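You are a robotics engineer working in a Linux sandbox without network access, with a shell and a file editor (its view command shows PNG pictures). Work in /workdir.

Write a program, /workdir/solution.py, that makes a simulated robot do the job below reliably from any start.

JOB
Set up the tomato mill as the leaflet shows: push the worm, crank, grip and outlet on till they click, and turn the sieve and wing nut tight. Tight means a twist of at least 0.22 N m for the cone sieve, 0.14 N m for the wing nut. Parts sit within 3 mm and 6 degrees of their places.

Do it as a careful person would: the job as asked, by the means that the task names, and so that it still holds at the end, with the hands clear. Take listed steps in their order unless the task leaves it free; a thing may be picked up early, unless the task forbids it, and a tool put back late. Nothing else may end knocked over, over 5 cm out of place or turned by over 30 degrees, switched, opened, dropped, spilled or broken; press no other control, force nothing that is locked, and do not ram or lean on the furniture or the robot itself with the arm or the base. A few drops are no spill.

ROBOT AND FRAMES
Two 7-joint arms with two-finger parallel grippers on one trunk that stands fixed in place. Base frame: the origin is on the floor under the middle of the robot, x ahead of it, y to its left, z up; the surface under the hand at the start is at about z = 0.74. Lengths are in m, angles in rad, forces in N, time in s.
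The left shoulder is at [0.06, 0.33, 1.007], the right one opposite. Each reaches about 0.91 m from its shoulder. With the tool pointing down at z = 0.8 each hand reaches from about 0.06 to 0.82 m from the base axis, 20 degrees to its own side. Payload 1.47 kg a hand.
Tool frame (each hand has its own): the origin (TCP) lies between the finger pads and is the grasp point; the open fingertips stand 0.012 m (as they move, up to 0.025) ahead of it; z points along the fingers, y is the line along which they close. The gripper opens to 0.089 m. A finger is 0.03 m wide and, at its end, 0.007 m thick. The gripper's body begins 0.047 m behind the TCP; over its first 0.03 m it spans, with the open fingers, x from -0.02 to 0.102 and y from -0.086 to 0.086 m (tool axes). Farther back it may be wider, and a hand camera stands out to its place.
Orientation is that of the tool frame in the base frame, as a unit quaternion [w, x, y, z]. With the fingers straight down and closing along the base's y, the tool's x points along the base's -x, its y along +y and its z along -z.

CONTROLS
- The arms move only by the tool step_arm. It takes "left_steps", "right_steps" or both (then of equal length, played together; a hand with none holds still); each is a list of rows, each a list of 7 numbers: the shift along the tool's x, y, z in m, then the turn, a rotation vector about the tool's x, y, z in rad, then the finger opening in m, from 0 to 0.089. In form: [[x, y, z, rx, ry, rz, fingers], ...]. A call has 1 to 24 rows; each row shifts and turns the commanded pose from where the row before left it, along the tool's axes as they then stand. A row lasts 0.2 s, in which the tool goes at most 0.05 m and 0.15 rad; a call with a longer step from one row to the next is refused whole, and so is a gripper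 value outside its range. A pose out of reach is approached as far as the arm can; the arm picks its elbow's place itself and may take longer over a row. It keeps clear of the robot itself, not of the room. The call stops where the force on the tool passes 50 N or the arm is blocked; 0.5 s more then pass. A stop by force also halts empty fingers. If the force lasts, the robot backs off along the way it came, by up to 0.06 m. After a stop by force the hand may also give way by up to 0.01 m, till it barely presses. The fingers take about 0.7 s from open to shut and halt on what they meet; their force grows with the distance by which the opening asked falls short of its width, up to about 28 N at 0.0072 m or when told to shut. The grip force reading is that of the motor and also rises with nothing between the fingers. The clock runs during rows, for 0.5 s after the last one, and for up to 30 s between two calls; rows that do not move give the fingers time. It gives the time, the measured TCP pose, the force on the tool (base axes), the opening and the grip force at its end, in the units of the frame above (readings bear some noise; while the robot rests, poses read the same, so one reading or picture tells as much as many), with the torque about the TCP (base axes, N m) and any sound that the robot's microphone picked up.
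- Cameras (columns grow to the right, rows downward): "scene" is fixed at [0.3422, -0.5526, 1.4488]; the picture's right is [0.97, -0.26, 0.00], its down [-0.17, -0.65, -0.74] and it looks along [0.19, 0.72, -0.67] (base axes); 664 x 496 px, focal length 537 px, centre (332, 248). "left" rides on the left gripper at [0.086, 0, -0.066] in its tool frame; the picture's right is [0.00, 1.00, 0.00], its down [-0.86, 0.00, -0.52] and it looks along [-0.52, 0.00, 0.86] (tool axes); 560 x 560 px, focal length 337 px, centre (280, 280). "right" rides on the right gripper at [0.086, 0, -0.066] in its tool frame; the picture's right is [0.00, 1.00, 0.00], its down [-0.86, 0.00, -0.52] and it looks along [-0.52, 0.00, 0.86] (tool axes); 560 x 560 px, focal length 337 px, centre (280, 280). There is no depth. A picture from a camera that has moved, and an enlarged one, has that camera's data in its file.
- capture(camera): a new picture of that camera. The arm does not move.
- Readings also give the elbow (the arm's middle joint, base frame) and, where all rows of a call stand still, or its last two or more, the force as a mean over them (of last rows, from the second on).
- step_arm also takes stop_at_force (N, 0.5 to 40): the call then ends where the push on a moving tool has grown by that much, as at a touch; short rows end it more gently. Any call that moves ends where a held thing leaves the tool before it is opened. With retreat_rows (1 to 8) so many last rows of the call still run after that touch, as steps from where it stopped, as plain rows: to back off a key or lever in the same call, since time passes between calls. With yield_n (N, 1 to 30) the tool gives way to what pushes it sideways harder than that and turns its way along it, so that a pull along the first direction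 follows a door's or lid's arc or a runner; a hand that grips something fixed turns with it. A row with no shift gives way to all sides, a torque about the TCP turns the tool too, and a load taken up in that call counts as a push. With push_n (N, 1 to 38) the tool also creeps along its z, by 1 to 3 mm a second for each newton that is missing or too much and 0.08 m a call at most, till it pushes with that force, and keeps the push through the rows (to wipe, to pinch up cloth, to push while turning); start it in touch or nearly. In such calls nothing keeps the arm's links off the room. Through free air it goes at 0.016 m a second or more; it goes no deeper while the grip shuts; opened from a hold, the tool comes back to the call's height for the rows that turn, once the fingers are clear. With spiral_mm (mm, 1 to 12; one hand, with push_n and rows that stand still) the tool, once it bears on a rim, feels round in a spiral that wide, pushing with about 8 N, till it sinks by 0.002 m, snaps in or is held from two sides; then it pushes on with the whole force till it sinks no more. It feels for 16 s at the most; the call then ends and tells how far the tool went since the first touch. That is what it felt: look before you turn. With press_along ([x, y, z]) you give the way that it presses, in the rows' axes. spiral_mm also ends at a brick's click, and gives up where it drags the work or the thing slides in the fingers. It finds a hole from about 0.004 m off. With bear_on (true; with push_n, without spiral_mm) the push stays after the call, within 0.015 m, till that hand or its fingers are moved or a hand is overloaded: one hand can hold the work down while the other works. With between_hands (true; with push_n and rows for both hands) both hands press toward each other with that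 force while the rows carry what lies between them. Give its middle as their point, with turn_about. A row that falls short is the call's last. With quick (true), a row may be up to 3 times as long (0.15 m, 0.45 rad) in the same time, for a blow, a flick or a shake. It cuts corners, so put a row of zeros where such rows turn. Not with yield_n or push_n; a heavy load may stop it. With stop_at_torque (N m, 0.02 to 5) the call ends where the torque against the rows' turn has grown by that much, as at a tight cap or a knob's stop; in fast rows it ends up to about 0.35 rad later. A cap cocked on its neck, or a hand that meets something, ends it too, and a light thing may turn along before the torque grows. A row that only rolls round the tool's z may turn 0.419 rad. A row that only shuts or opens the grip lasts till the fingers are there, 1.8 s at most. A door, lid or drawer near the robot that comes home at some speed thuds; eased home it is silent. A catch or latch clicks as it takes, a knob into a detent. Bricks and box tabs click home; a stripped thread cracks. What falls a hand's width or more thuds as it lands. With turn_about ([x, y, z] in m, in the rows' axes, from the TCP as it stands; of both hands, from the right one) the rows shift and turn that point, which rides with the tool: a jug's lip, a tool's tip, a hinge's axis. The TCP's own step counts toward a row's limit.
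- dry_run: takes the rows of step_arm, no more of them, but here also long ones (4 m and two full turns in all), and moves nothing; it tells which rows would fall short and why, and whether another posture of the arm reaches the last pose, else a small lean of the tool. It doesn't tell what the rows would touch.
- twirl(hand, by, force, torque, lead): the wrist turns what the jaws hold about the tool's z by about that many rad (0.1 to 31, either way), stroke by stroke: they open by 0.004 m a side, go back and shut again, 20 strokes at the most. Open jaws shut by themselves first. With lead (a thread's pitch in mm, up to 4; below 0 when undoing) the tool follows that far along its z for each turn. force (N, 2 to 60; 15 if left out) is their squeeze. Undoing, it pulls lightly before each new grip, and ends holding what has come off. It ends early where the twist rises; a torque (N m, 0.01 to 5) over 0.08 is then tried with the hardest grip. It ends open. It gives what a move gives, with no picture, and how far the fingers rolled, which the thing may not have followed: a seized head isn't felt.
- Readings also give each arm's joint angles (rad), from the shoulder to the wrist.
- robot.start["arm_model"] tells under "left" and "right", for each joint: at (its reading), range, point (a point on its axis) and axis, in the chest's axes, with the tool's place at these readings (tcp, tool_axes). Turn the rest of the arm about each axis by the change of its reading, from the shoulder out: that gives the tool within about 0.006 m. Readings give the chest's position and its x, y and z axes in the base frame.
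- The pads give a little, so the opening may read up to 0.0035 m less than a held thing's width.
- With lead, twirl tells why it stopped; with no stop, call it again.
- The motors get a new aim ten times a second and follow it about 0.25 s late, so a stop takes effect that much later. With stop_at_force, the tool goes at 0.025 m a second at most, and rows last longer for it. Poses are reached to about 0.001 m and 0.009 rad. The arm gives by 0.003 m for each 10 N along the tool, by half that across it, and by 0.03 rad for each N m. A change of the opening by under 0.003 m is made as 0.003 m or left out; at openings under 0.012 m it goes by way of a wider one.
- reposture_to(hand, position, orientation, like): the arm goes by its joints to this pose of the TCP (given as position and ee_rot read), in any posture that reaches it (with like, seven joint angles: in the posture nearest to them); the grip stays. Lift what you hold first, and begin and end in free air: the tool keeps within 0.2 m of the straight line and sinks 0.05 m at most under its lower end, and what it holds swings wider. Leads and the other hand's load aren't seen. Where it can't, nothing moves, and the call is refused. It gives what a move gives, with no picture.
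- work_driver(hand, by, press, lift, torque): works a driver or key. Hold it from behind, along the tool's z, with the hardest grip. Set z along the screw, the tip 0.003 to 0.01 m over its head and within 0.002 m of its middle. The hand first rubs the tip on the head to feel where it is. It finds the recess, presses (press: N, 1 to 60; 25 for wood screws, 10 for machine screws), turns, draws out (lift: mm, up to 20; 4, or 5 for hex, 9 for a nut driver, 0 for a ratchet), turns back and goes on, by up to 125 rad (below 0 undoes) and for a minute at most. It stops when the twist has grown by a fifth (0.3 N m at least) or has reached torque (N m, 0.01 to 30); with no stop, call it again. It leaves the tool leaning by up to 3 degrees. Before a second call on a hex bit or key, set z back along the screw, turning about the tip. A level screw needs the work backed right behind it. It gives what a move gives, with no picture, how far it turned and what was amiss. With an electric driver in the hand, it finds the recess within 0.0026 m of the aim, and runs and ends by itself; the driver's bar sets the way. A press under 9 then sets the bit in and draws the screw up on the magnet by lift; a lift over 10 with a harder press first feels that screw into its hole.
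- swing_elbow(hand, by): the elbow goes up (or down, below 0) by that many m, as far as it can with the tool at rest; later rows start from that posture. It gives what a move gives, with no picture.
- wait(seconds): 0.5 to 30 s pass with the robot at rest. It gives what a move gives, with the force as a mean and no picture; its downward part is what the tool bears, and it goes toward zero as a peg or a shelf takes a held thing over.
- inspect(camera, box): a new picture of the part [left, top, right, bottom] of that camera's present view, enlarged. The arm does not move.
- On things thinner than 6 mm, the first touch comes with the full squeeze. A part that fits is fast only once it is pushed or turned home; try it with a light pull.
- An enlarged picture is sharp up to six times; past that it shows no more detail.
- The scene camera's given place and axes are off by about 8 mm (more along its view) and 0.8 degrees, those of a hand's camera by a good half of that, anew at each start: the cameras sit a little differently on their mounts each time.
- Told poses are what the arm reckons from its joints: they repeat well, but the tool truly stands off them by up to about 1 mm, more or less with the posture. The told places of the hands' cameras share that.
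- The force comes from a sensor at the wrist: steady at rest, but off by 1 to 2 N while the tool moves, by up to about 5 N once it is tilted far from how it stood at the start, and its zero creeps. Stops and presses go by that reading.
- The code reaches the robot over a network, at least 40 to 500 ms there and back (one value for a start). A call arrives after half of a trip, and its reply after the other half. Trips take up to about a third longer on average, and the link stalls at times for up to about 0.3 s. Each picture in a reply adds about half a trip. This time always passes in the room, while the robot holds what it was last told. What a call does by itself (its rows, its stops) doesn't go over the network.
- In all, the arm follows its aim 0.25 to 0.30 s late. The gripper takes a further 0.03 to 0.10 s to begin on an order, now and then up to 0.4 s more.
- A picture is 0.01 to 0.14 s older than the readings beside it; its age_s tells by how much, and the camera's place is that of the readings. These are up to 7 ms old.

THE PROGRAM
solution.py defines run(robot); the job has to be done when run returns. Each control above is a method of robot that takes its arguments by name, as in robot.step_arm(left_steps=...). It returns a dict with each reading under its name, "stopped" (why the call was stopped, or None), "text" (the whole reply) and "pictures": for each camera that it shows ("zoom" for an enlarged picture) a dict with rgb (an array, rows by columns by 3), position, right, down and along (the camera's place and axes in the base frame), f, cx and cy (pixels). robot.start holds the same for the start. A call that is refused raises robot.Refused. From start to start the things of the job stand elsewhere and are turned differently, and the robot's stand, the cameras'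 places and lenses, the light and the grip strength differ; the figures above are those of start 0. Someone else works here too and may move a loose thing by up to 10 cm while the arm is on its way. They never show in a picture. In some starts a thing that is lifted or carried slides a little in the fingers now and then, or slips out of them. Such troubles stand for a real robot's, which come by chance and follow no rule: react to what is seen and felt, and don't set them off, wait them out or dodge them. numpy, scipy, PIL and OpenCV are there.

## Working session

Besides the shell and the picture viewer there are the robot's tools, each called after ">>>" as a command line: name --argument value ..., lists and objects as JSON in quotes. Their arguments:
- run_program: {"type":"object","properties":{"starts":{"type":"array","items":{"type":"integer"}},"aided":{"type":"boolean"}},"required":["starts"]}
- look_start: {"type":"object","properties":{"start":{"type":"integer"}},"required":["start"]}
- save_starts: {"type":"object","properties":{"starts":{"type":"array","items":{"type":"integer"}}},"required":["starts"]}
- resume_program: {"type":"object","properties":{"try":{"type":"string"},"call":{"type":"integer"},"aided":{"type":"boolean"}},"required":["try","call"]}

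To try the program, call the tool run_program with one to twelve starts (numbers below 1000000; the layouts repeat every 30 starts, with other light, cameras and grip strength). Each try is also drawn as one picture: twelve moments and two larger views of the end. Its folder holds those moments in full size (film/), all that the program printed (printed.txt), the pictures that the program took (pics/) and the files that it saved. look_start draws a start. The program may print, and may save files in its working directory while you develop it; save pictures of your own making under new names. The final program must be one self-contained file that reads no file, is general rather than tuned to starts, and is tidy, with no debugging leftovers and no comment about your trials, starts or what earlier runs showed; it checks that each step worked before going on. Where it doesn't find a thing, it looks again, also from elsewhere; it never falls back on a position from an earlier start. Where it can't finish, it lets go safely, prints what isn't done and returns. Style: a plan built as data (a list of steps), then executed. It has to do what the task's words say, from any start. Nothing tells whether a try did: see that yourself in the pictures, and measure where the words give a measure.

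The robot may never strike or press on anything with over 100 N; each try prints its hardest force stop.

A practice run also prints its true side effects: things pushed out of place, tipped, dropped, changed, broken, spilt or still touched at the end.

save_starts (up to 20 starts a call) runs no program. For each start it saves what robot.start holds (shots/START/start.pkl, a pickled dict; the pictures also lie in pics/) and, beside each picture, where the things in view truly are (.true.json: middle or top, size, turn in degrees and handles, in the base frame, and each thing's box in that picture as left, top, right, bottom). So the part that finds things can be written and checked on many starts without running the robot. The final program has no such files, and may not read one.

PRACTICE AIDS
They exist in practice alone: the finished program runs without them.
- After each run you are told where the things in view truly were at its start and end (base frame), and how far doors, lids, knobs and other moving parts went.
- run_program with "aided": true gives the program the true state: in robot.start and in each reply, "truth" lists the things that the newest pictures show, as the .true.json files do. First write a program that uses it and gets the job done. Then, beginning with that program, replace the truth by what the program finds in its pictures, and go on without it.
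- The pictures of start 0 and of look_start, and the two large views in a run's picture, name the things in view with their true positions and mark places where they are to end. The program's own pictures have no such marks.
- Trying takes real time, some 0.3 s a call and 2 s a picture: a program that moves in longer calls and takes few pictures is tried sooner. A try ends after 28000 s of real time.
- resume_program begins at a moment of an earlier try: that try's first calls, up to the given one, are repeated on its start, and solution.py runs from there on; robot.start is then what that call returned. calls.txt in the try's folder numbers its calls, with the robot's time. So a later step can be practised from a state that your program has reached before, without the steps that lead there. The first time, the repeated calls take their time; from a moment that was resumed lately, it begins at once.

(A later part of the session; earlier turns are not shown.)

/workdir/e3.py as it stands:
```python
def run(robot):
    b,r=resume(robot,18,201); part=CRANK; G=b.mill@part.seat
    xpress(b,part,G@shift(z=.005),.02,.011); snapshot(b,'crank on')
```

```bash
cd /workdir && ls && wc -l src/*.py devtail.py x0.py e3.py && cat mk.sh lg sh
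```

```text
__pycache__
armv.py
ba.py
c1.py
c2.py
c3.py
cal.pkl
d1.py
d2.py
d3.py
dev.py
devtail.py
df.py
dims.py
dv.py
e1.py
e2.py
e3.py
ed.py
kin.py
lf.py
lg
lib0.py
mills.pkl
mk.sh
mont.py
off.py
ortho.py
pics
prof.py
ref0.pkl
runs
sh
shots
solution.py
src
start0
surv.pkl
t1.py
t2.py
t3.py
t4.py
t5.py
t6.py
t7.py
t8.py
v
x0.py
   13 src/00_head.py
   69 src/10_frames.py
  118 src/20_shapes.py
  119 src/25_parts.py
   32 src/27_hand.py
  146 src/30_fit.py
  162 src/32_find.py
   55 src/40_chain.py
  104 src/42_body.py
  124 src/44_room.py
   69 src/46_grasps.py
   96 src/50_rig.py
   96 src/55_bench.py
  100 src/60_look.py
   64 src/70_carry.py
   77 devtail.py
   75 x0.py
    3 e3.py
 1522 total
#!/bin/bash
cd /workdir; cat src/[0-8]*.py devtail.py $1 > solution.py; python -m py_compile solution.py
#!/bin/bash
d=$(ls -d /workdir/runs/${1:-*}* | tail -1); echo $d; sed -e 's/[a-z]* joints allow a turn about the tool.s z of: \[[^]]*\]//' -e "s/{'seconds': 0.5}//" -e "s/the force on the tool changed by as much as was asked/dF/" -e "s/; the commanded pose now lies on the row.s line, as far along as the tool got//" -e "s/  */ /g" -e "s/step_arm //" -e "s/, press_along: [^]]*]//" -e "s/, .press_along.: [^]]*]//" -e "s/'//g" $d/log.txt | cut -c1-${2:-330}
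#!/bin/bash
cd /workdir; ./lg "" ${1:-400}; d=$(ls -d runs/* | tail -1); tail -12 $d/printed.txt; ls $d/*.jpg >/dev/null 2>&1 && python mont.py v/m1.png ${2:-4} ${3:-0.7} $d/*.jpg
```

```bash
cd /workdir && cat src/00_head.py src/10_frames.py src/20_shapes.py src/25_parts.py src/27_hand.py
```

```text
"""Sets up the tomato mill in the order of its leaflet."""
import functools
import itertools
from dataclasses import dataclass, field

import cv2
import numpy as np
from scipy import ndimage
from scipy.sparse.csgraph import dijkstra
from scipy.spatial import cKDTree
from scipy.spatial.distance import cdist
from scipy.spatial.transform import Rotation

# ---------------------------------------------------------------- frames

X, Y, Z = np.eye(3)
MM = 0.001
TABLE = 0.74
HANDS = ("left", "right")


def unit(v):
    v = np.asarray(v, float)
    return v / np.maximum(np.linalg.norm(v, axis=-1, keepdims=True), 1e-12)


def pose(position=(0, 0, 0), rotation=np.eye(3)):
    T = np.eye(4)
    T[:3, :3], T[:3, 3] = rotation, position
    return T


def shift(x=0.0, y=0.0, z=0.0):
    return pose((x, y, z))


def turn(vector):
    return pose(rotation=cv2.Rodrigues(np.array(vector, float))[0])


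def aimed(position, z, x):
    """The pose whose z axis is z and whose x axis lies nearest to x."""
    z = unit(z)
    y = unit(np.cross(z, x))
    return pose(position, np.column_stack([np.cross(y, z), y, z]))


def inverse(T):
    return pose(-T[:3, :3].T @ T[:3, 3], T[:3, :3].T)


def apply(T, points):
    return np.asarray(points, float) @ T[:3, :3].T + T[:3, 3]


def twist(six):
    """The pose made of a shift (first three numbers) and a rotation vector."""
    return pose(six[:3]) @ turn(six[3:])


def untwist(T):
    return np.r_[T[:3, 3], Rotation.from_matrix(T[:3, :3]).as_rotvec()]


def apart(A, B):
    """Distance and angle between two poses."""
    step = untwist(inverse(A) @ B)
    return np.linalg.norm(step[:3]), np.linalg.norm(step[3:])


def between(A, B, step, angle):
    """Poses on the straight way from A (left out) to B."""
    distance, turned = apart(A, B)
    count = int(max(1, np.ceil(distance / step), np.ceil(turned / angle)))
    whole = untwist(inverse(A) @ B)
    return [A @ twist(whole * k / count) for k in range(1, count + 1)]


def angle_of(a, b):
    return np.arccos(np.clip(unit(a) @ unit(b), -1, 1))


# ---------------------------------------------------------------- shapes

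def lathe(profile, place=np.eye(4), sides=40):
    """Rings of a turned solid from (radius, height) pairs in mm, counter-clockwise round its section."""
    radius, height = np.array(profile, float).T[:, :, None] * MM
    angle = np.arange(sides) * 2 * np.pi / sides
    return apply(place, np.stack([radius * np.cos(angle), radius * np.sin(angle), height + 0 * angle], -1))


def prism(outline, low, high, place=np.eye(4)):
    """Rings of a counter-clockwise outline in mm, drawn out between two heights."""
    outline = np.array(outline, float)
    middle = outline * 0 + outline.mean(0)
    levels = ((middle, low), (outline, low), (outline, high), (middle, high))
    return apply(place, MM * np.array([np.c_[ring, np.full(len(ring), z)] for ring, z in levels]))


def rounded(half_x, half_y, radius, steps=5):
    corners = []
    for quarter, (sx, sy) in enumerate(((1, 1), (-1, 1), (-1, -1), (1, -1))):
        for angle in (quarter + np.linspace(0, 1, steps)) * np.pi / 2:
            corners.append((sx * (half_x - radius) + radius * np.cos(angle),
                            sy * (half_y - radius) + radius * np.sin(angle)))
    return np.array(corners)


class Shape:
    """A mesh made of stacks of rings; smooth ones have no creases. It tells which edges a camera sees."""

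    def __init__(self, *solids, smooth=()):
        edges, triangles, solids = [], [], (*smooth, *solids)
        for rings in solids:
            a, d = rings[:-1], rings[1:]
            b, c = np.roll(a, -1, 1), np.roll(d, -1, 1)
            normal = unit(np.cross(c - a, d - b) / MM ** 2)
            edges.append(np.stack([a, b, normal, np.roll(normal, 1, 0)], 2).reshape(-1, 4, 3))
            edges.append(np.stack([a, d, normal, np.roll(normal, 1, 1)], 2).reshape(-1, 4, 3))
            triangles += [np.stack(corners, 2).reshape(-1, 3, 3) for corners in ((a, b, c), (a, c, d))]
        creased = np.concatenate([np.full(len(run), k >= 2 * len(smooth)) for k, run in enumerate(edges)])
        edges, triangles = np.concatenate(edges), np.concatenate(triangles)
        real = np.linalg.norm(edges[:, 1] - edges[:, 0], axis=1) > 1e-7
        self.start, self.end, self.side_a, self.side_b = edges[real].transpose(1, 0, 2)
        self.sharp = creased[real] & ((self.side_a * self.side_b).sum(1) < 0.8)
        normals = np.cross(triangles[:, 1] - triangles[:, 0], triangles[:, 2] - triangles[:, 0])
        area = np.linalg.norm(normals, axis=1) / 2
        real = area > 1e-12
        self.triangles, self.normals, self.areas = triangles[real], unit(normals[real]), area[real]
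        self.corners = np.concatenate([rings.reshape(-1, 3) for rings in solids])
        self.middle = (self.corners.min(0) + self.corners.max(0)) / 2
        self.radius = np.linalg.norm(self.corners - self.middle, axis=1).max()
        self.skin, self.dots = self.surface(int(self.areas.sum() / (2.5 * MM) ** 2)), self.surface(16)

    def front(self, T):
        """The triangles that face a camera, in the camera's frame; T is the shape's pose in it."""
        facing = ((inverse(T)[:3, 3] - self.triangles[:, 0]) * self.normals).sum(1) > 0
        return apply(T, self.triangles[facing])

    def outline(self, eye, count):
        """Points on the edges as seen from eye, hidden or not: edge, place on it, normal, is it a contour."""
        ray = unit((self.start + self.end) / 2 - eye)
        front_a, front_b = (self.side_a * ray).sum(1) < 0, (self.side_b * ray).sum(1) < 0
        contour = front_a != front_b
        across = np.cross(self.end - self.start, ray)
        length = np.linalg.norm(across, axis=1) * (contour | self.sharp & front_a)
        reached = np.cumsum(length)
        marks = (np.arange(count) + 0.5) * reached[-1] / count
        edge = np.searchsorted(reached, marks)
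        outward = self.side_a[edge] + self.side_b[edge]
        outward -= ray[edge] * (outward * ray[edge]).sum(1, keepdims=True)
        across = across[edge] * np.where((across[edge] * outward).sum(1, keepdims=True) < 0, -1, 1)
        normal = unit(np.where(self.sharp[edge, None], across, outward))
        return edge, 1 - (reached[edge] - marks) / length[edge], normal, contour[edge]

    def on_edges(self, edge, part):
        return self.start[edge] + part[:, None] * (self.end - self.start)[edge]

    def surface(self, count):
        """Points spread evenly over the surface."""
        reached = np.cumsum(self.areas)
        face = np.searchsorted(reached, (np.arange(count) + 0.5) * reached[-1] / count)
        weights = np.random.default_rng(0).dirichlet((1, 1, 1), count)
        return (self.triangles[face] * weights[:, :, None]).sum(1)

    def nearest(self):
        """A grid round the shape that holds the nearest surface point: its corner, its step, the grid."""
        step = max(0.0025, self.radius / 50)
        corner = self.corners.min(0) - 0.04
        grid = np.full((*((self.corners.max(0) + 0.04 - corner) / step).astype(int), 3), np.nan, np.float32)
        grid[tuple(((self.skin - corner) / step).astype(int).T)] = self.skin
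        cells = ndimage.distance_transform_edt(np.isnan(grid[..., 0]), return_distances=False, return_indices=True)
        return corner, step, grid[tuple(cells)]

    def distance(self, points):
        corner, step, grid = self.nearest
        cells = np.clip(((points - corner) / step).astype(int), 0, np.array(grid.shape[:3]) - 1)
        return np.linalg.norm(points - grid[tuple(cells.T)], axis=1) - 0.0005


def hidden(points, triangles, slack=1.2 * MM):
    """Which points lie behind one of the triangles; all in a camera's frame."""
    triangles = triangles[triangles[:, :, 2].min(1) > 0.01]
    spot = (points[:, :2] / points[:, 2:]).astype(np.float32)
    flat = (triangles[:, :, :2] / triangles[:, :, 2:]).astype(np.float32)
    low, high = flat.min(1), flat.max(1)
    point, face = np.nonzero((spot[:, :1] > low[:, 0]) & (spot[:, :1] < high[:, 0])
                             & (spot[:, 1:] > low[:, 1]) & (spot[:, 1:] < high[:, 1]))
    arms = flat[face] - spot[point, None]
    first, second = np.roll(arms, -1, 1), np.roll(arms, -2, 1)
    share = first[..., 0] * second[..., 1] - first[..., 1] * second[..., 0]
    inside = (share > 0).all(1) | (share < 0).all(1)
    point, face, share = point[inside], face[inside], share[inside]
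    depth = share.sum(1) / (share / triangles[face, :, 2]).sum(1)
    covered = np.zeros(len(points), bool)
    covered[point[depth < points[point, 2] - slack]] = True
    return covered


# ---------------------------------------------------------------- the mill and its parts
# The mill's frame lies where the axes of barrel and throat cross: y along the barrel to its mouth, z up.
# A part's frame has z along its axis; each part goes to its seat against its own z. Sizes are in mm.

AXIS_HEIGHT = 0.130
MILL = Shape(
    lathe([(6.4, -46), (14, -46), (14, -38), (26, -38), (26, -33), (28, -33), (28, -26), (26, -26), (26, 37.2),
           (28, 37.2), (28, 43), (26, 43), (26, 56), (21.2, 56), (21.2, -32), (6.4, -32), (6.4, -46)],
          aimed((0, 0, 0), Y, Z)),
    lathe([(17.6, 18), (22.5, 10), (22.5, 55), (19, 55), (17.6, 53), (17.6, 18)]),
    lathe([(0, -122.6), (26, -122.6), (14, -110), (12, -42), (16, -26), (0, -26)], shift(y=0.006)),
    prism(rounded(42.6, 39, 1.5, 3), -130, -122.6, shift(y=0.006)))
LEAFLET = Shape(prism([(0, -210), (2, -210), (2, 210), (0, 210)], 0, 297, shift(z=0.006) @ turn(Y * np.pi / 6)))
WORM_REST = Shape(prism(rounded(50, 24, 1, 2), 0, 4),
                  *[prism([(8, 4), (24, 4), (24, 16), (20, 21.5)], low, low + 14, aimed((0, 0, 0), side * X, side * Y))
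                    for side in (1, -1) for low in (-41, 27)])


def worm_shape():
    z = np.linspace(62, 233, 70)[:, None]
    round_it = np.arange(18) * 2 * np.pi / 18
    angle = round_it + 2 * np.pi * (z - 62) / 20.07
    crest, core = np.interp(z, (147.5, 233), (20.7, 11.4)), np.interp(z, (147.5, 233), (12.4, 6.85))
    radius = core + (crest - core) * (0.5 + 0.5 * np.cos(round_it)) ** 1.82 * np.minimum(1, 0.3 + (z - 62) / 3.5)
    rings = np.stack([radius * np.cos(angle), radius * np.sin(angle), z + 0 * angle], -1) * MM
    return Shape(lathe([(0, 0), (3.1, 0), (3.9, 0.8), (3.9, 16), (5.2, 16), (6, 16.8), (6, 62), (0, 62)], sides=24),
                 smooth=[np.concatenate([rings[:1] * Z, rings, rings[-1:] * Z])])


def crank_shape():
    return Shape(lathe([(6.3, 0), (12.5, 0), (12.5, 20), (6.3, 20), (6.3, 0)]),
                 prism([(10, -7), (80, -7), (80, 7), (10, 7)], 8.2, 15.8),
                 lathe([(0, 4.5), (12.5, 4.5), (12.5, 19.5), (4, 19.5), (4, 49.2), (3.2, 50), (0, 50)], shift(0.09)))


def nut_shape():
    wing = [(10, 4.5), (20.8, 11.5), (20.8, 23.5), (19.3, 25), (12.4, 25), (8.9, 14.3)]
    return Shape(lathe([(4.35, 0), (9.7, 0), (9.7, 14.5), (4.35, 14.5), (4.35, 0)]),
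                 *[prism(wing, -1.8, 1.8, aimed((0, 0, 0), -side * Y, side * X)) for side in (1, -1)])


def dish_shape():
    levels = ((2, 0, 0), (2, 0, 1), (1, 1, 1), (0, 36, 1), (3.6, 36, 1), (4.6, 4, 1), (4.6, 4, 0))
    return Shape(MM * np.array([np.c_[rounded(42.4 - inset, 57.3 - inset, 14.7 - inset) * width, np.full(20, z)]
                                for inset, z, width in levels]))


def turned_shape(*profile):
    return Shape(lathe(profile + profile[:1] * (profile[0][0] > 0)))


def dome(radius, top):
    """The rounded end of a wooden part."""
    return (radius, top - 6), (radius - 0.8, top - 3), (radius - 3, top - 0.8), (radius - 6, top), (0, top)


def seat(y, z, along, across=-Z):
    return aimed((0, y * MM, z * MM), along, across)


@dataclass(eq=False)
class Part:
    name: str
    shape: Shape
    colour: tuple       # red against green and green against blue, beside the counter's
    seat: np.ndarray    # its pose on the mill
    travel: float       # how far it slides to its seat
    sides: int          # how often it looks the same in a turn about its axis; 0 if it is round
    ups: tuple          # the directions that can point up where it rests, the usual one first


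STEEL, WHITE, RED, WOOD = (-0.01, -0.01), (0.015, 0.04), (0.77, 0.08), (0.14, 0.21)
BRASS, GREEN = (0.105, 0.3), (-0.115, 0.12)
WORM = Part("worm", worm_shape(), WHITE, seat(-91.3, 0, Y), 0.1473, 0, (-X,))
BUSH = Part("bush", turned_shape((7.4, 0), (14, 0), (14, 10), (7.4, 10), (6.4, 9), (6.4, 1)),
            BRASS, seat(-46, 0, -Y), 0.0453, 0, (Z, X))
CRANK = Part("crank", crank_shape(), STEEL, seat(-56.3, 0, -Y), 0.035, 1, (Y, -Y, Z - 0.05 * X))
NUT = Part("wing nut", nut_shape(), STEEL, seat(-76.6, 0, -Y), 0.0147, 2, (Z, Y))
GRIP = Part("grip", turned_shape((0, 30), (4.3, 30), (4.3, 0), (10, 0), (12.5, 31), *dome(12.5, 57)),
            WOOD, seat(-77, -90, -Y), 0.0295, 0, (Z, X, -Z))
SIEVE = Part("sieve", turned_shape((26.4, 0), (29.7, 0), (29.7, 12), (24, 12), (24, 16), (14.8, 98), (14.5, 109),
                                   (11.8, 109), (21.2, 16), (21.2, 9), (26.4, 9)),
             STEEL, seat(47, 0, Y), 0.093, 0, (Z, X - 0.157 * Z))
OUTLET = Part("outlet", turned_shape((15.3, 0), (18.5, 0), (18.5, 21.5), (21, 38), (17.5, 38), (15.3, 21.5)),
              RED, seat(146.5, 0, Y), 0.010, 0, (Z, X + 0.066 * Z, -Z))
HOPPER = Part("hopper", turned_shape((14.4, 0), (17.2, 0), (17.2, 14), (20.5, 14), (61.3, 55.5), (61.3, 76),
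                                     (58.3, 76), (58.3, 58), (22, 22), (14.4, 22)),
              RED, seat(0, 41, Z, X), 0.014, 0, (Z, X + 0.795 * Z, -Z))
PUSHER = Part("pusher", turned_shape((0, 0), (13.2, 0), (13.2, 27.5), (19, 27.5), (19, 35.5), (11, 35.5), (9, 68.5),
                                     (14, 91), *dome(14, 113)),
              WOOD, seat(0, 35.5, Z, X), 0.082, 0, (Z, X - 0.07 * Z))
DISH = Part("dish", dish_shape(), WHITE, seat(102.7, -130, Z, Y), 0.0, 2, (Z,))
CUP = Part("cup", turned_shape((0, 0), (24.5, 0), (28, 45.5), (25, 45.5), (21.5, 3), (0, 3)),
           GREEN, seat(187.7, -130, Z, X), 0.0, 0, (Z, X + 0.077 * Z, -Z))
PARTS = (HOPPER, OUTLET, CUP, PUSHER, GRIP, BUSH, SIEVE, DISH, WORM, CRANK, NUT)


def resting(part, up, height=None):
    """The part's pose where it rests with its middle over the origin; its z axis leans toward x."""
    T = inverse(aimed((0, 0, 0), up, X if abs(unit(up)[2]) > 0.9 else Z))
    middle = apply(T, part.shape.middle)
    lift = -apply(T, part.shape.corners)[:, 2].min() if height is None else height - middle[2]
    return shift(-middle[0], -middle[1], TABLE + lift) @ T


def rests_of(part, usual):
    """The poses in which to look for a part: as it is laid out, or any way that it can come to lie."""
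    lying = [resting(part, up) for up in part.ups[:1 if usual else None]]
    if part is WORM:
        lying = [resting(part, -X, 0.026 if usual else 0.022)]
    rests = []
    for T in lying:
        upright = abs(T[2, 2]) > 0.99
        sides = part.sides if upright else 1
        count = int(2 * np.pi * np.clip(part.shape.radius, 0.03, 0.06) / (0.007 * sides)) if sides else 1
        rests += [turn(Z * 2 * np.pi * k / (count * max(sides, 1))) @ T for k in range(count)]
    return rests


# ---------------------------------------------------------------- the gripper and its camera

CAMERA = aimed((0.0864, 0, -0.0667), (-0.517, 0, 0.856), Y)
OPEN = 0.089


def fingertip(gap):
    """How far the fingertips stand ahead of the TCP; they swing on 55 mm links."""
    return np.sqrt(0.055 ** 2 - (gap / 2 - 0.009) ** 2) - 0.03004


@functools.lru_cache(maxsize=None)
def fingers(gap):
    """Pads, plates and ribs of both fingers in the tool's frame."""
    solids = []
    for side in (1, -1):
        tip = aimed((0, side * gap / 2, fingertip(gap)), side * Y, -side * X)
        solids += [prism(rounded(14.75, 19, 3) - (0, 20.75), 0.2, 2.2, tip),
                   prism(rounded(16, 20, 4) - (0, 20.55), 2.2, 7.1, tip),
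                   prism(rounded(8.2, 22, 5.8) - (0, 31), 7.1, 14, tip)]
    return Shape(*solids)


@functools.lru_cache(maxsize=None)
def knuckles(gap):
    """The rest of the gripper that its camera sees, drawn generously."""
    y, z = gap / 2 / MM, fingertip(gap) / MM
    return Shape(prism(rounded(24, 86, 8), -100, -45),
                 *[prism(rounded(17, 14, 3) + (0, side * (y + 11)), -50, z - 38) for side in (1, -1)],
                 *[prism(rounded(12, 24, 3) + (0, side * (y + 20)), -50, z - 46) for side in (1, -1)])
```

```bash
cd /workdir && cat src/30_fit.py src/32_find.py
```

```text
# ---------------------------------------------------------------- fitting shapes to pictures

def tones(rgb, blur):
    """Brightness, red against green and green against blue, as logarithms."""
    light = np.log(cv2.GaussianBlur(np.float32(rgb[..., :3]), (0, 0), blur) + 25)
    return light @ np.float32([[0.3, 1, 0], [0.5, -1, 1], [0.2, 0, -1]])


class Eye:
    """A hand's camera: its true seat on the hand, its arm's standing error, and its colour cast."""

    def __init__(self, picture):
        self.mount, self.offset = CAMERA, np.zeros(3)
        self.grey = np.median(tones(picture["rgb"], 2)[::8, ::8, 1:], (0, 1))
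        self.f, self.centre, self.size = picture["f"], (picture["cx"], picture["cy"]), min(picture["rgb"].shape[:2])


class View:
    """A hand camera's picture, with the opening that its hand had."""

    def __init__(self, picture, eye, gap):
        self.rgb, self.eye, self.gap = picture["rgb"], eye, gap
        self.told = aimed(picture["position"], picture["along"], picture["right"]) @ inverse(CAMERA)
        self.f, self.centre = picture["f"], np.array([picture["cx"], picture["cy"]]) - 0.5
        self.size = np.array(self.rgb.shape[1::-1])
        self.slopes = {}

    @property
    def tool(self):
        return pose(self.eye.offset) @ self.told

    @property
    def camera(self):
        return self.tool @ self.eye.mount

    def cover(self, things=()):
        """The triangles, in the camera's frame, of the gripper and of things given as (shape, pose)."""
        gripper = [(fingers(self.gap), self.tool), (knuckles(self.gap), self.tool)]
        return np.concatenate([shape.front(inverse(self.camera) @ T) for shape, T in gripper + list(things)])

    def project(self, points):
        return points[..., :2] / np.maximum(points[..., 2:], 0.005) * self.f + self.centre

    def shows(self, pixels, border=4):
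        return ((pixels > border) & (pixels < self.size - 1 - border)).all(-1)

    def slope(self, blur):
        """Each pixel's edge as a vector across it, in units of a just noticeable edge."""
        if blur not in self.slopes:
            soft = tones(self.rgb, blur)
            across, down = (cv2.Scharr(soft, -1, *order, scale=blur / 32) for order in ((1, 0), (0, 1)))
            lead = np.argmax(across ** 2 + down ** 2, -1)[..., None]
            slope = np.concatenate([np.take_along_axis(part, lead, -1) for part in (across, down)], -1)
            level = np.exp(soft[..., :1])
            slope *= level / cv2.GaussianBlur(level, (0, 0), 4 * blur)[..., None]
            self.slopes[blur] = slope / max(0.009, 2.5 * np.percentile(np.hypot(*slope[::4, ::4].T), 35))
        return self.slopes[blur]

    def edges_across(self, pixels, normals, reach):
        """Edges on the lines through the pixels along their normals: offsets and how clear each is."""
        step = max(0.7, reach / 14)
        offsets = np.arange(-int(reach / step) - 2, int(reach / step) + 3) * step
        slope, sideways = self.slope(2 ** int(np.clip(np.log2(step) + 0.5, 0, 3))), normals[:, ::-1] * [-1, 1]
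        mean = 0
        for aside in (-2, 0, 2):
            spots = (pixels + aside * max(step, 1) * sideways)[:, None] + offsets[:, None] * normals[:, None]
            mean = mean + cv2.remap(slope, spots.astype(np.float32), None, cv2.INTER_CUBIC) / 3
        strength = np.abs((mean * normals[:, None]).sum(-1))
        square_on = (strength ** 2 / ((mean ** 2).sum(-1) + 1e-9))[:, 1:-1]
        before, here, after = strength[:, :-2], strength[:, 1:-1], strength[:, 2:]
        peak = (here > before) & (here >= after)
        found = offsets[1:-1] + peak * 0.5 * step * (after - before) / np.maximum(2 * here - before - after, 1e-9)
        clear = peak * square_on ** 4 * here ** 2 / (here ** 2 + 1)
        return found, clear, np.sqrt(here / (here.max(1, keepdims=True) + 1e-9))


@dataclass
class Sight:
    """One shape in one picture. place gives its pose in the camera's frame for the numbers being fitted."""
    view: View
    shape: Shape
    place: object
    cover: np.ndarray
    count: int = 500

    def trace(self, x):
        """The edge points that the picture shows: points on the shape, pixels, normals, contour flags."""
        T = self.place(x)
        edge, part, normals, contour = self.shape.outline(inverse(T)[:3, 3], self.count)
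        points = self.shape.on_edges(edge, part)
        seen = apply(T, points)
        pixels = self.view.project(seen)
        keep = np.flatnonzero(self.view.shows(pixels) & (seen[:, 2] > 0.02))
        keep = keep[~hidden(seen[keep], np.concatenate([self.shape.front(T), self.cover]))]
        self.marks = edge[keep], part[keep]
        return points[keep], pixels[keep], unit((normals[keep] @ T[:3, :3].T)[:, :2]), contour[keep]

    def scale(self, x):
        """Pixels to the metre at the shape."""
        return self.view.f / max(apply(self.place(x), self.shape.middle)[2], 0.05)

    def support(self, x, tolerance=0.5 * MM):
        """For each edge point that should show, how well the picture bears it out (0 to 1)."""
        _, pixels, normals, _ = self.trace(x)
        if not len(pixels):
            return np.zeros(0)
        width = max(1.0, tolerance * self.scale(x))
        found, clear, _ = self.view.edges_across(pixels, normals, 2 * width)
        return (clear * np.exp(-0.5 * (found / width) ** 2)).max(1)


def fit(sights, spread, reaches, x=None):
    """Moves the numbers x, each expected within its spread, till the shapes' edges lie on those pictured.

    Gives the numbers and the share of the edges that the pictures bear out.
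    """
    spread = np.asarray(spread, float)
    x = np.zeros(len(spread)) if x is None else np.array(x, float)
    for reach in reaches:
        terms = []
        for sight in sights:
            points, pixels, normals, contour = sight.trace(x)
            if len(points) < 5:
                continue
            scale = sight.scale(x)
            moved = [sight.view.project(apply(sight.place(x + nudge), points)) for nudge in np.eye(len(x)) * 1e-6]
            J = ((np.array(moved) - pixels) * normals).sum(-1).T / 1e-6 * spread
            width = max(reach * MM * scale, 2.0)
            found, clear, rank = sight.view.edges_across(pixels, normals, width)
            trust = np.where(contour, 1.0, 0.5) / (1 + (0.4 * MM * scale) ** 2)
            terms.append((J, found, clear * rank, width, trust))
        step = np.zeros(len(x))
        for narrowing in np.geomspace(0.7, 0.25, 10):
            matrix, pull = np.eye(len(x)), -x / spread
            for J, found, clear, width, trust in terms:
                near = clear * np.exp(-0.5 * ((found - (J @ step)[:, None]) / (narrowing * width)) ** 2)
                total = near.sum(1)
                weight = trust / (total + 0.3)
                matrix += J.T @ (J * (weight * total)[:, None])
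                pull += J.T @ (weight * (near * found).sum(1))
            step = np.linalg.solve(matrix, pull)
        x += step * spread
    support = np.concatenate([sight.support(x) for sight in sights])
    return x, support.sum() / (len(support) + 10)


# ---------------------------------------------------------------- finding shapes

def nudged(T, x, about=(0, 0, 0)):
    """T shifted and turned along the base's axes by six numbers, about a point of its own."""
    pivot = apply(T, about)
    return pose(pivot + x[:3]) @ turn(x[3:6]) @ pose(-pivot) @ T


def likeness(view, colour):
    """How near each pixel's hue is to a colour (0 to 1); a paler or deeper shade counts for less."""
    colour = np.float32(colour)
    off = tones(view.rgb, 1.2)[..., 1:] - view.eye.grey - colour
    shade = (off @ colour / (colour @ colour + 0.001))[..., None] * colour
    return np.exp(-0.5 * ((off - 0.4 * shade) ** 2).sum(-1) / (0.035 + 0.12 * np.linalg.norm(colour)) ** 2)


class Chart:
    """A picture made ready for a search: how well each pixel suits an edge of each direction."""
    WAYS = 12

    def __init__(self, view, things):
        self.view = view
        free = np.ones(view.rgb.shape[:2], np.uint8)
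        cover = view.cover(things)
        for triangle in view.project(cover[cover[:, :, 2].min(1) > 0.006]):
            cv2.fillConvexPoly(free, np.round(triangle).astype(np.int32), 0)
        self.free = cv2.erode(free, np.ones((7, 7)), borderValue=0).astype(np.float32)
        slope = view.slope(1)
        size = (slope ** 2).sum(-1)
        self.edges = []
        for angle in np.arange(self.WAYS) * np.pi / self.WAYS:
            square_on = (slope @ np.float32([np.cos(angle), np.sin(angle)])) ** 2 / (size + 1e-9)
            near = cv2.GaussianBlur(cv2.dilate(square_on ** 6 * size / (size + 3), np.ones((3, 3))), (0, 0), 0.8)
            self.edges.append((near - 0.6 * cv2.GaussianBlur(near, (0, 0), 7)) * self.free)
        self.edges = np.array(self.edges)

    def pixels(self, points, shifts):
        """Flat pixel numbers of base-frame points for each shift over the counter: shifts by points."""
        to_camera = inverse(self.view.camera)
        seen, moved = apply(to_camera, points).astype(np.float32), (shifts @ to_camera[:3, :2].T).astype(np.float32)
        scale = self.view.f / np.maximum(seen[:, 2] + moved[:, 2:], 0.01)
        column, row = (np.clip((seen[:, k] + moved[:, k:k + 1]) * scale + float(self.view.centre[k] + 0.5),
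                               0, int(self.view.size[k]) - 1).astype(np.int32) for k in (0, 1))
        return row * int(self.view.size[0]) + column

    def votes(self, shape, T, shifts, hues):
        """For the shape at T, moved by each shift: how well the picture shows it, and how much could show."""
        local = inverse(self.view.camera) @ T
        edge, part, normals, _ = shape.outline(inverse(local)[:3, 3], 70)
        points, front = shape.on_edges(edge, part), shape.front(local)
        keep = ~hidden(apply(local, points), front)
        points, normals = points[keep], normals[keep] @ local[:3, :3].T
        way = np.round(np.arctan2(normals[:, 1], normals[:, 0]) * self.WAYS / np.pi).astype(int) % self.WAYS
        pixels = self.pixels(apply(T, points), shifts)
        votes = self.edges.ravel()[pixels + way * self.free.size].mean(1)
        if hues is not None:
            votes *= 0.15 + hues.ravel()[self.pixels(apply(T, shape.dots), shifts)].mean(1)
        return votes, self.free.ravel()[pixels].mean(1)


def sweep(charts, shape, rests, area, colour=None, count=4, step=0.003):
    """Tries the shape in each of its rests all over an area of the counter; gives the likeliest poses."""
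    grid = np.stack(np.meshgrid(*[np.arange(low, high, step) for low, high in zip(*area)], indexing="ij"), -1)
    spots = grid.reshape(-1, 2)
    hues = [None if colour is None else likeness(chart.view, colour) for chart in charts]
    middle, busy = apply(rests[0], shape.middle)[None], []
    for chart, hue in zip(charts, hues):
        marks = chart.edges.max(0) * (1 if hue is None else cv2.dilate(hue, np.ones((5, 5))))
        width = 2 * int(min(shape.radius, 0.04) * chart.view.f / (chart.view.camera[2, 3] - TABLE)) + 1
        busy.append(cv2.blur(marks, (width, width)).ravel()[chart.pixels(middle, spots)[:, 0]] > 0.04)
    worth = np.flatnonzero(np.any(busy, 0))
    _, patches = np.unique(np.floor(spots[worth] / 0.15), axis=0, return_inverse=True)
    best, which = np.zeros(len(spots)), np.zeros(len(spots), int)
    for patch in np.unique(patches):
        cells = worth[patches == patch]
        centre = spots[cells].mean(0)
        useful = [k for k in range(len(charts)) if busy[k][cells].any()]
        for number, rest in enumerate(rests):
            votes, seen = np.sum([charts[k].votes(shape, shift(*centre) @ rest, spots[cells] - centre, hues[k])
                                  for k in useful], 0)
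            score = votes / (seen + 0.6)
            which[cells[score > best[cells]]] = number
            best[cells] = np.maximum(best[cells], score)
    around = ndimage.maximum_filter(best.reshape(grid.shape[:2]), int(max(0.02, min(shape.radius, 0.06)) / step)).ravel()
    peaks = np.flatnonzero((best == around) & (best > 0.5 * best.max()))
    return [shift(*spots[k]) @ rests[which[k]] for k in peaks[np.argsort(-best[peaks])][:count]]


def settle(views, shape, T, spread, reaches, things=(), count=400, play=0.4 * MM):
    """The pose near T at which the shape fits the pictures, and the share of its edges that they bear out.

    Each picture's place may be off by play.
    """
    def place(view, k):
        to_camera = inverse(view.camera)
        return lambda x: to_camera @ pose(x[6 + 3 * k:9 + 3 * k]) @ nudged(T, x, shape.middle)

    sights = [Sight(view, shape, place(view, k), view.cover(things), count) for k, view in enumerate(views)]
    x, support = fit(sights, np.r_[spread, np.full(3 * len(views), play)], reaches)
    return nudged(T, x, shape.middle), support


def calibrate(eyes, views, mill, reaches):
    """Sets both eyes right by pictures of the mill and of their own fingers; gives the mill's pose."""
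    def own_numbers(eye, x):
        return x[6 + 9 * eyes.index(eye):][:9]

    def fingers_in(view):
        return lambda x: inverse(view.eye.mount @ twist(own_numbers(view.eye, x)[:6]))

    def mill_in(view, k):
        to_tool, to_camera = inverse(view.tool), fingers_in(view)
        return lambda x: (to_camera(x) @ to_tool @ pose(x[24 + 3 * k:][:3] - own_numbers(view.eye, x)[6:])
                          @ nudged(mill, x))

    sights = [Sight(view, MILL, mill_in(view, k), view.cover()) for k, view in enumerate(views)]
    own = [Sight(view, fingers(view.gap), fingers_in(view), knuckles(view.gap).front(inverse(view.eye.mount)))
           for view in views]
    spread = MM * np.r_[10, 10, 0.01, 0.01, 0.01, 10, np.tile((4, 4, 8, 10, 10, 10, 0.6, 0.6, 0.6), 2),
                        np.full(3 * len(views), 0.3)]
    x, _ = fit(own, spread, [reach / 2 for reach in reaches if reach > 2])
    x, _ = fit(sights + own, spread, reaches, x)
    for eye in eyes:
        eye.mount, eye.offset = eye.mount @ twist(own_numbers(eye, x)[:6]), eye.offset + own_numbers(eye, x)[6:]
    return nudged(mill, x)


def examine(views, part, guess, things, reaches):
    """Fits a resting part near a guess; gives a score from its edges and colour, and its pose."""
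    fits = [settle(views, part.shape, start, freedom(part, start), reaches, things, 300)
            for start in screwed_on(part, guess)]
    T, support = max(fits, key=lambda entry: entry[1])
    hues = []
    for view in views:
        dots = apply(inverse(view.camera) @ T, part.shape.dots)
        pixels = view.project(dots)
        column, row = pixels[view.shows(pixels) & ~hidden(dots, view.cover(things))].astype(int).T
        hues += list(likeness(view, part.colour)[row, column])
    return support * min(1, 0.3 + 1.4 * sum(hues) / (len(hues) + 1)), T


def candidates(views, part, things, area, usual):
    """Poses at which the pictures seem to show the part, with their scores, the best first."""
    guesses = sweep([Chart(view, things) for view in views], part.shape, rests_of(part, usual), area, part.colour)
    return sorted((examine(views, part, guess, things, (5, 3, 2)) for guess in guesses), key=lambda entry: -entry[0])


def screwed_on(part, T):
    """Poses that look much like T: the worm's flights fit again when it is screwed along."""
    if part is not WORM:
        return [T]
    return [T @ shift(z=0.02 * turns) @ turn(Z * 2 * np.pi * turns) for turns in np.linspace(-1, 1, 9)]


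def freedom(part, T):
    """How far a resting part may be from where it seems to be, in each of six ways."""
    if abs(T[2, 2]) > 0.999:
        return 0.005, 0.005, 0.0003, 1e-4, 1e-4, 0.2 if part.sides else 1e-4
    lean = 0.03 if part in (WORM, CRANK) else 0.1
    return 0.005, 0.005, 0.002 if part is WORM else 0.0007, lean, lean, 0.2
```

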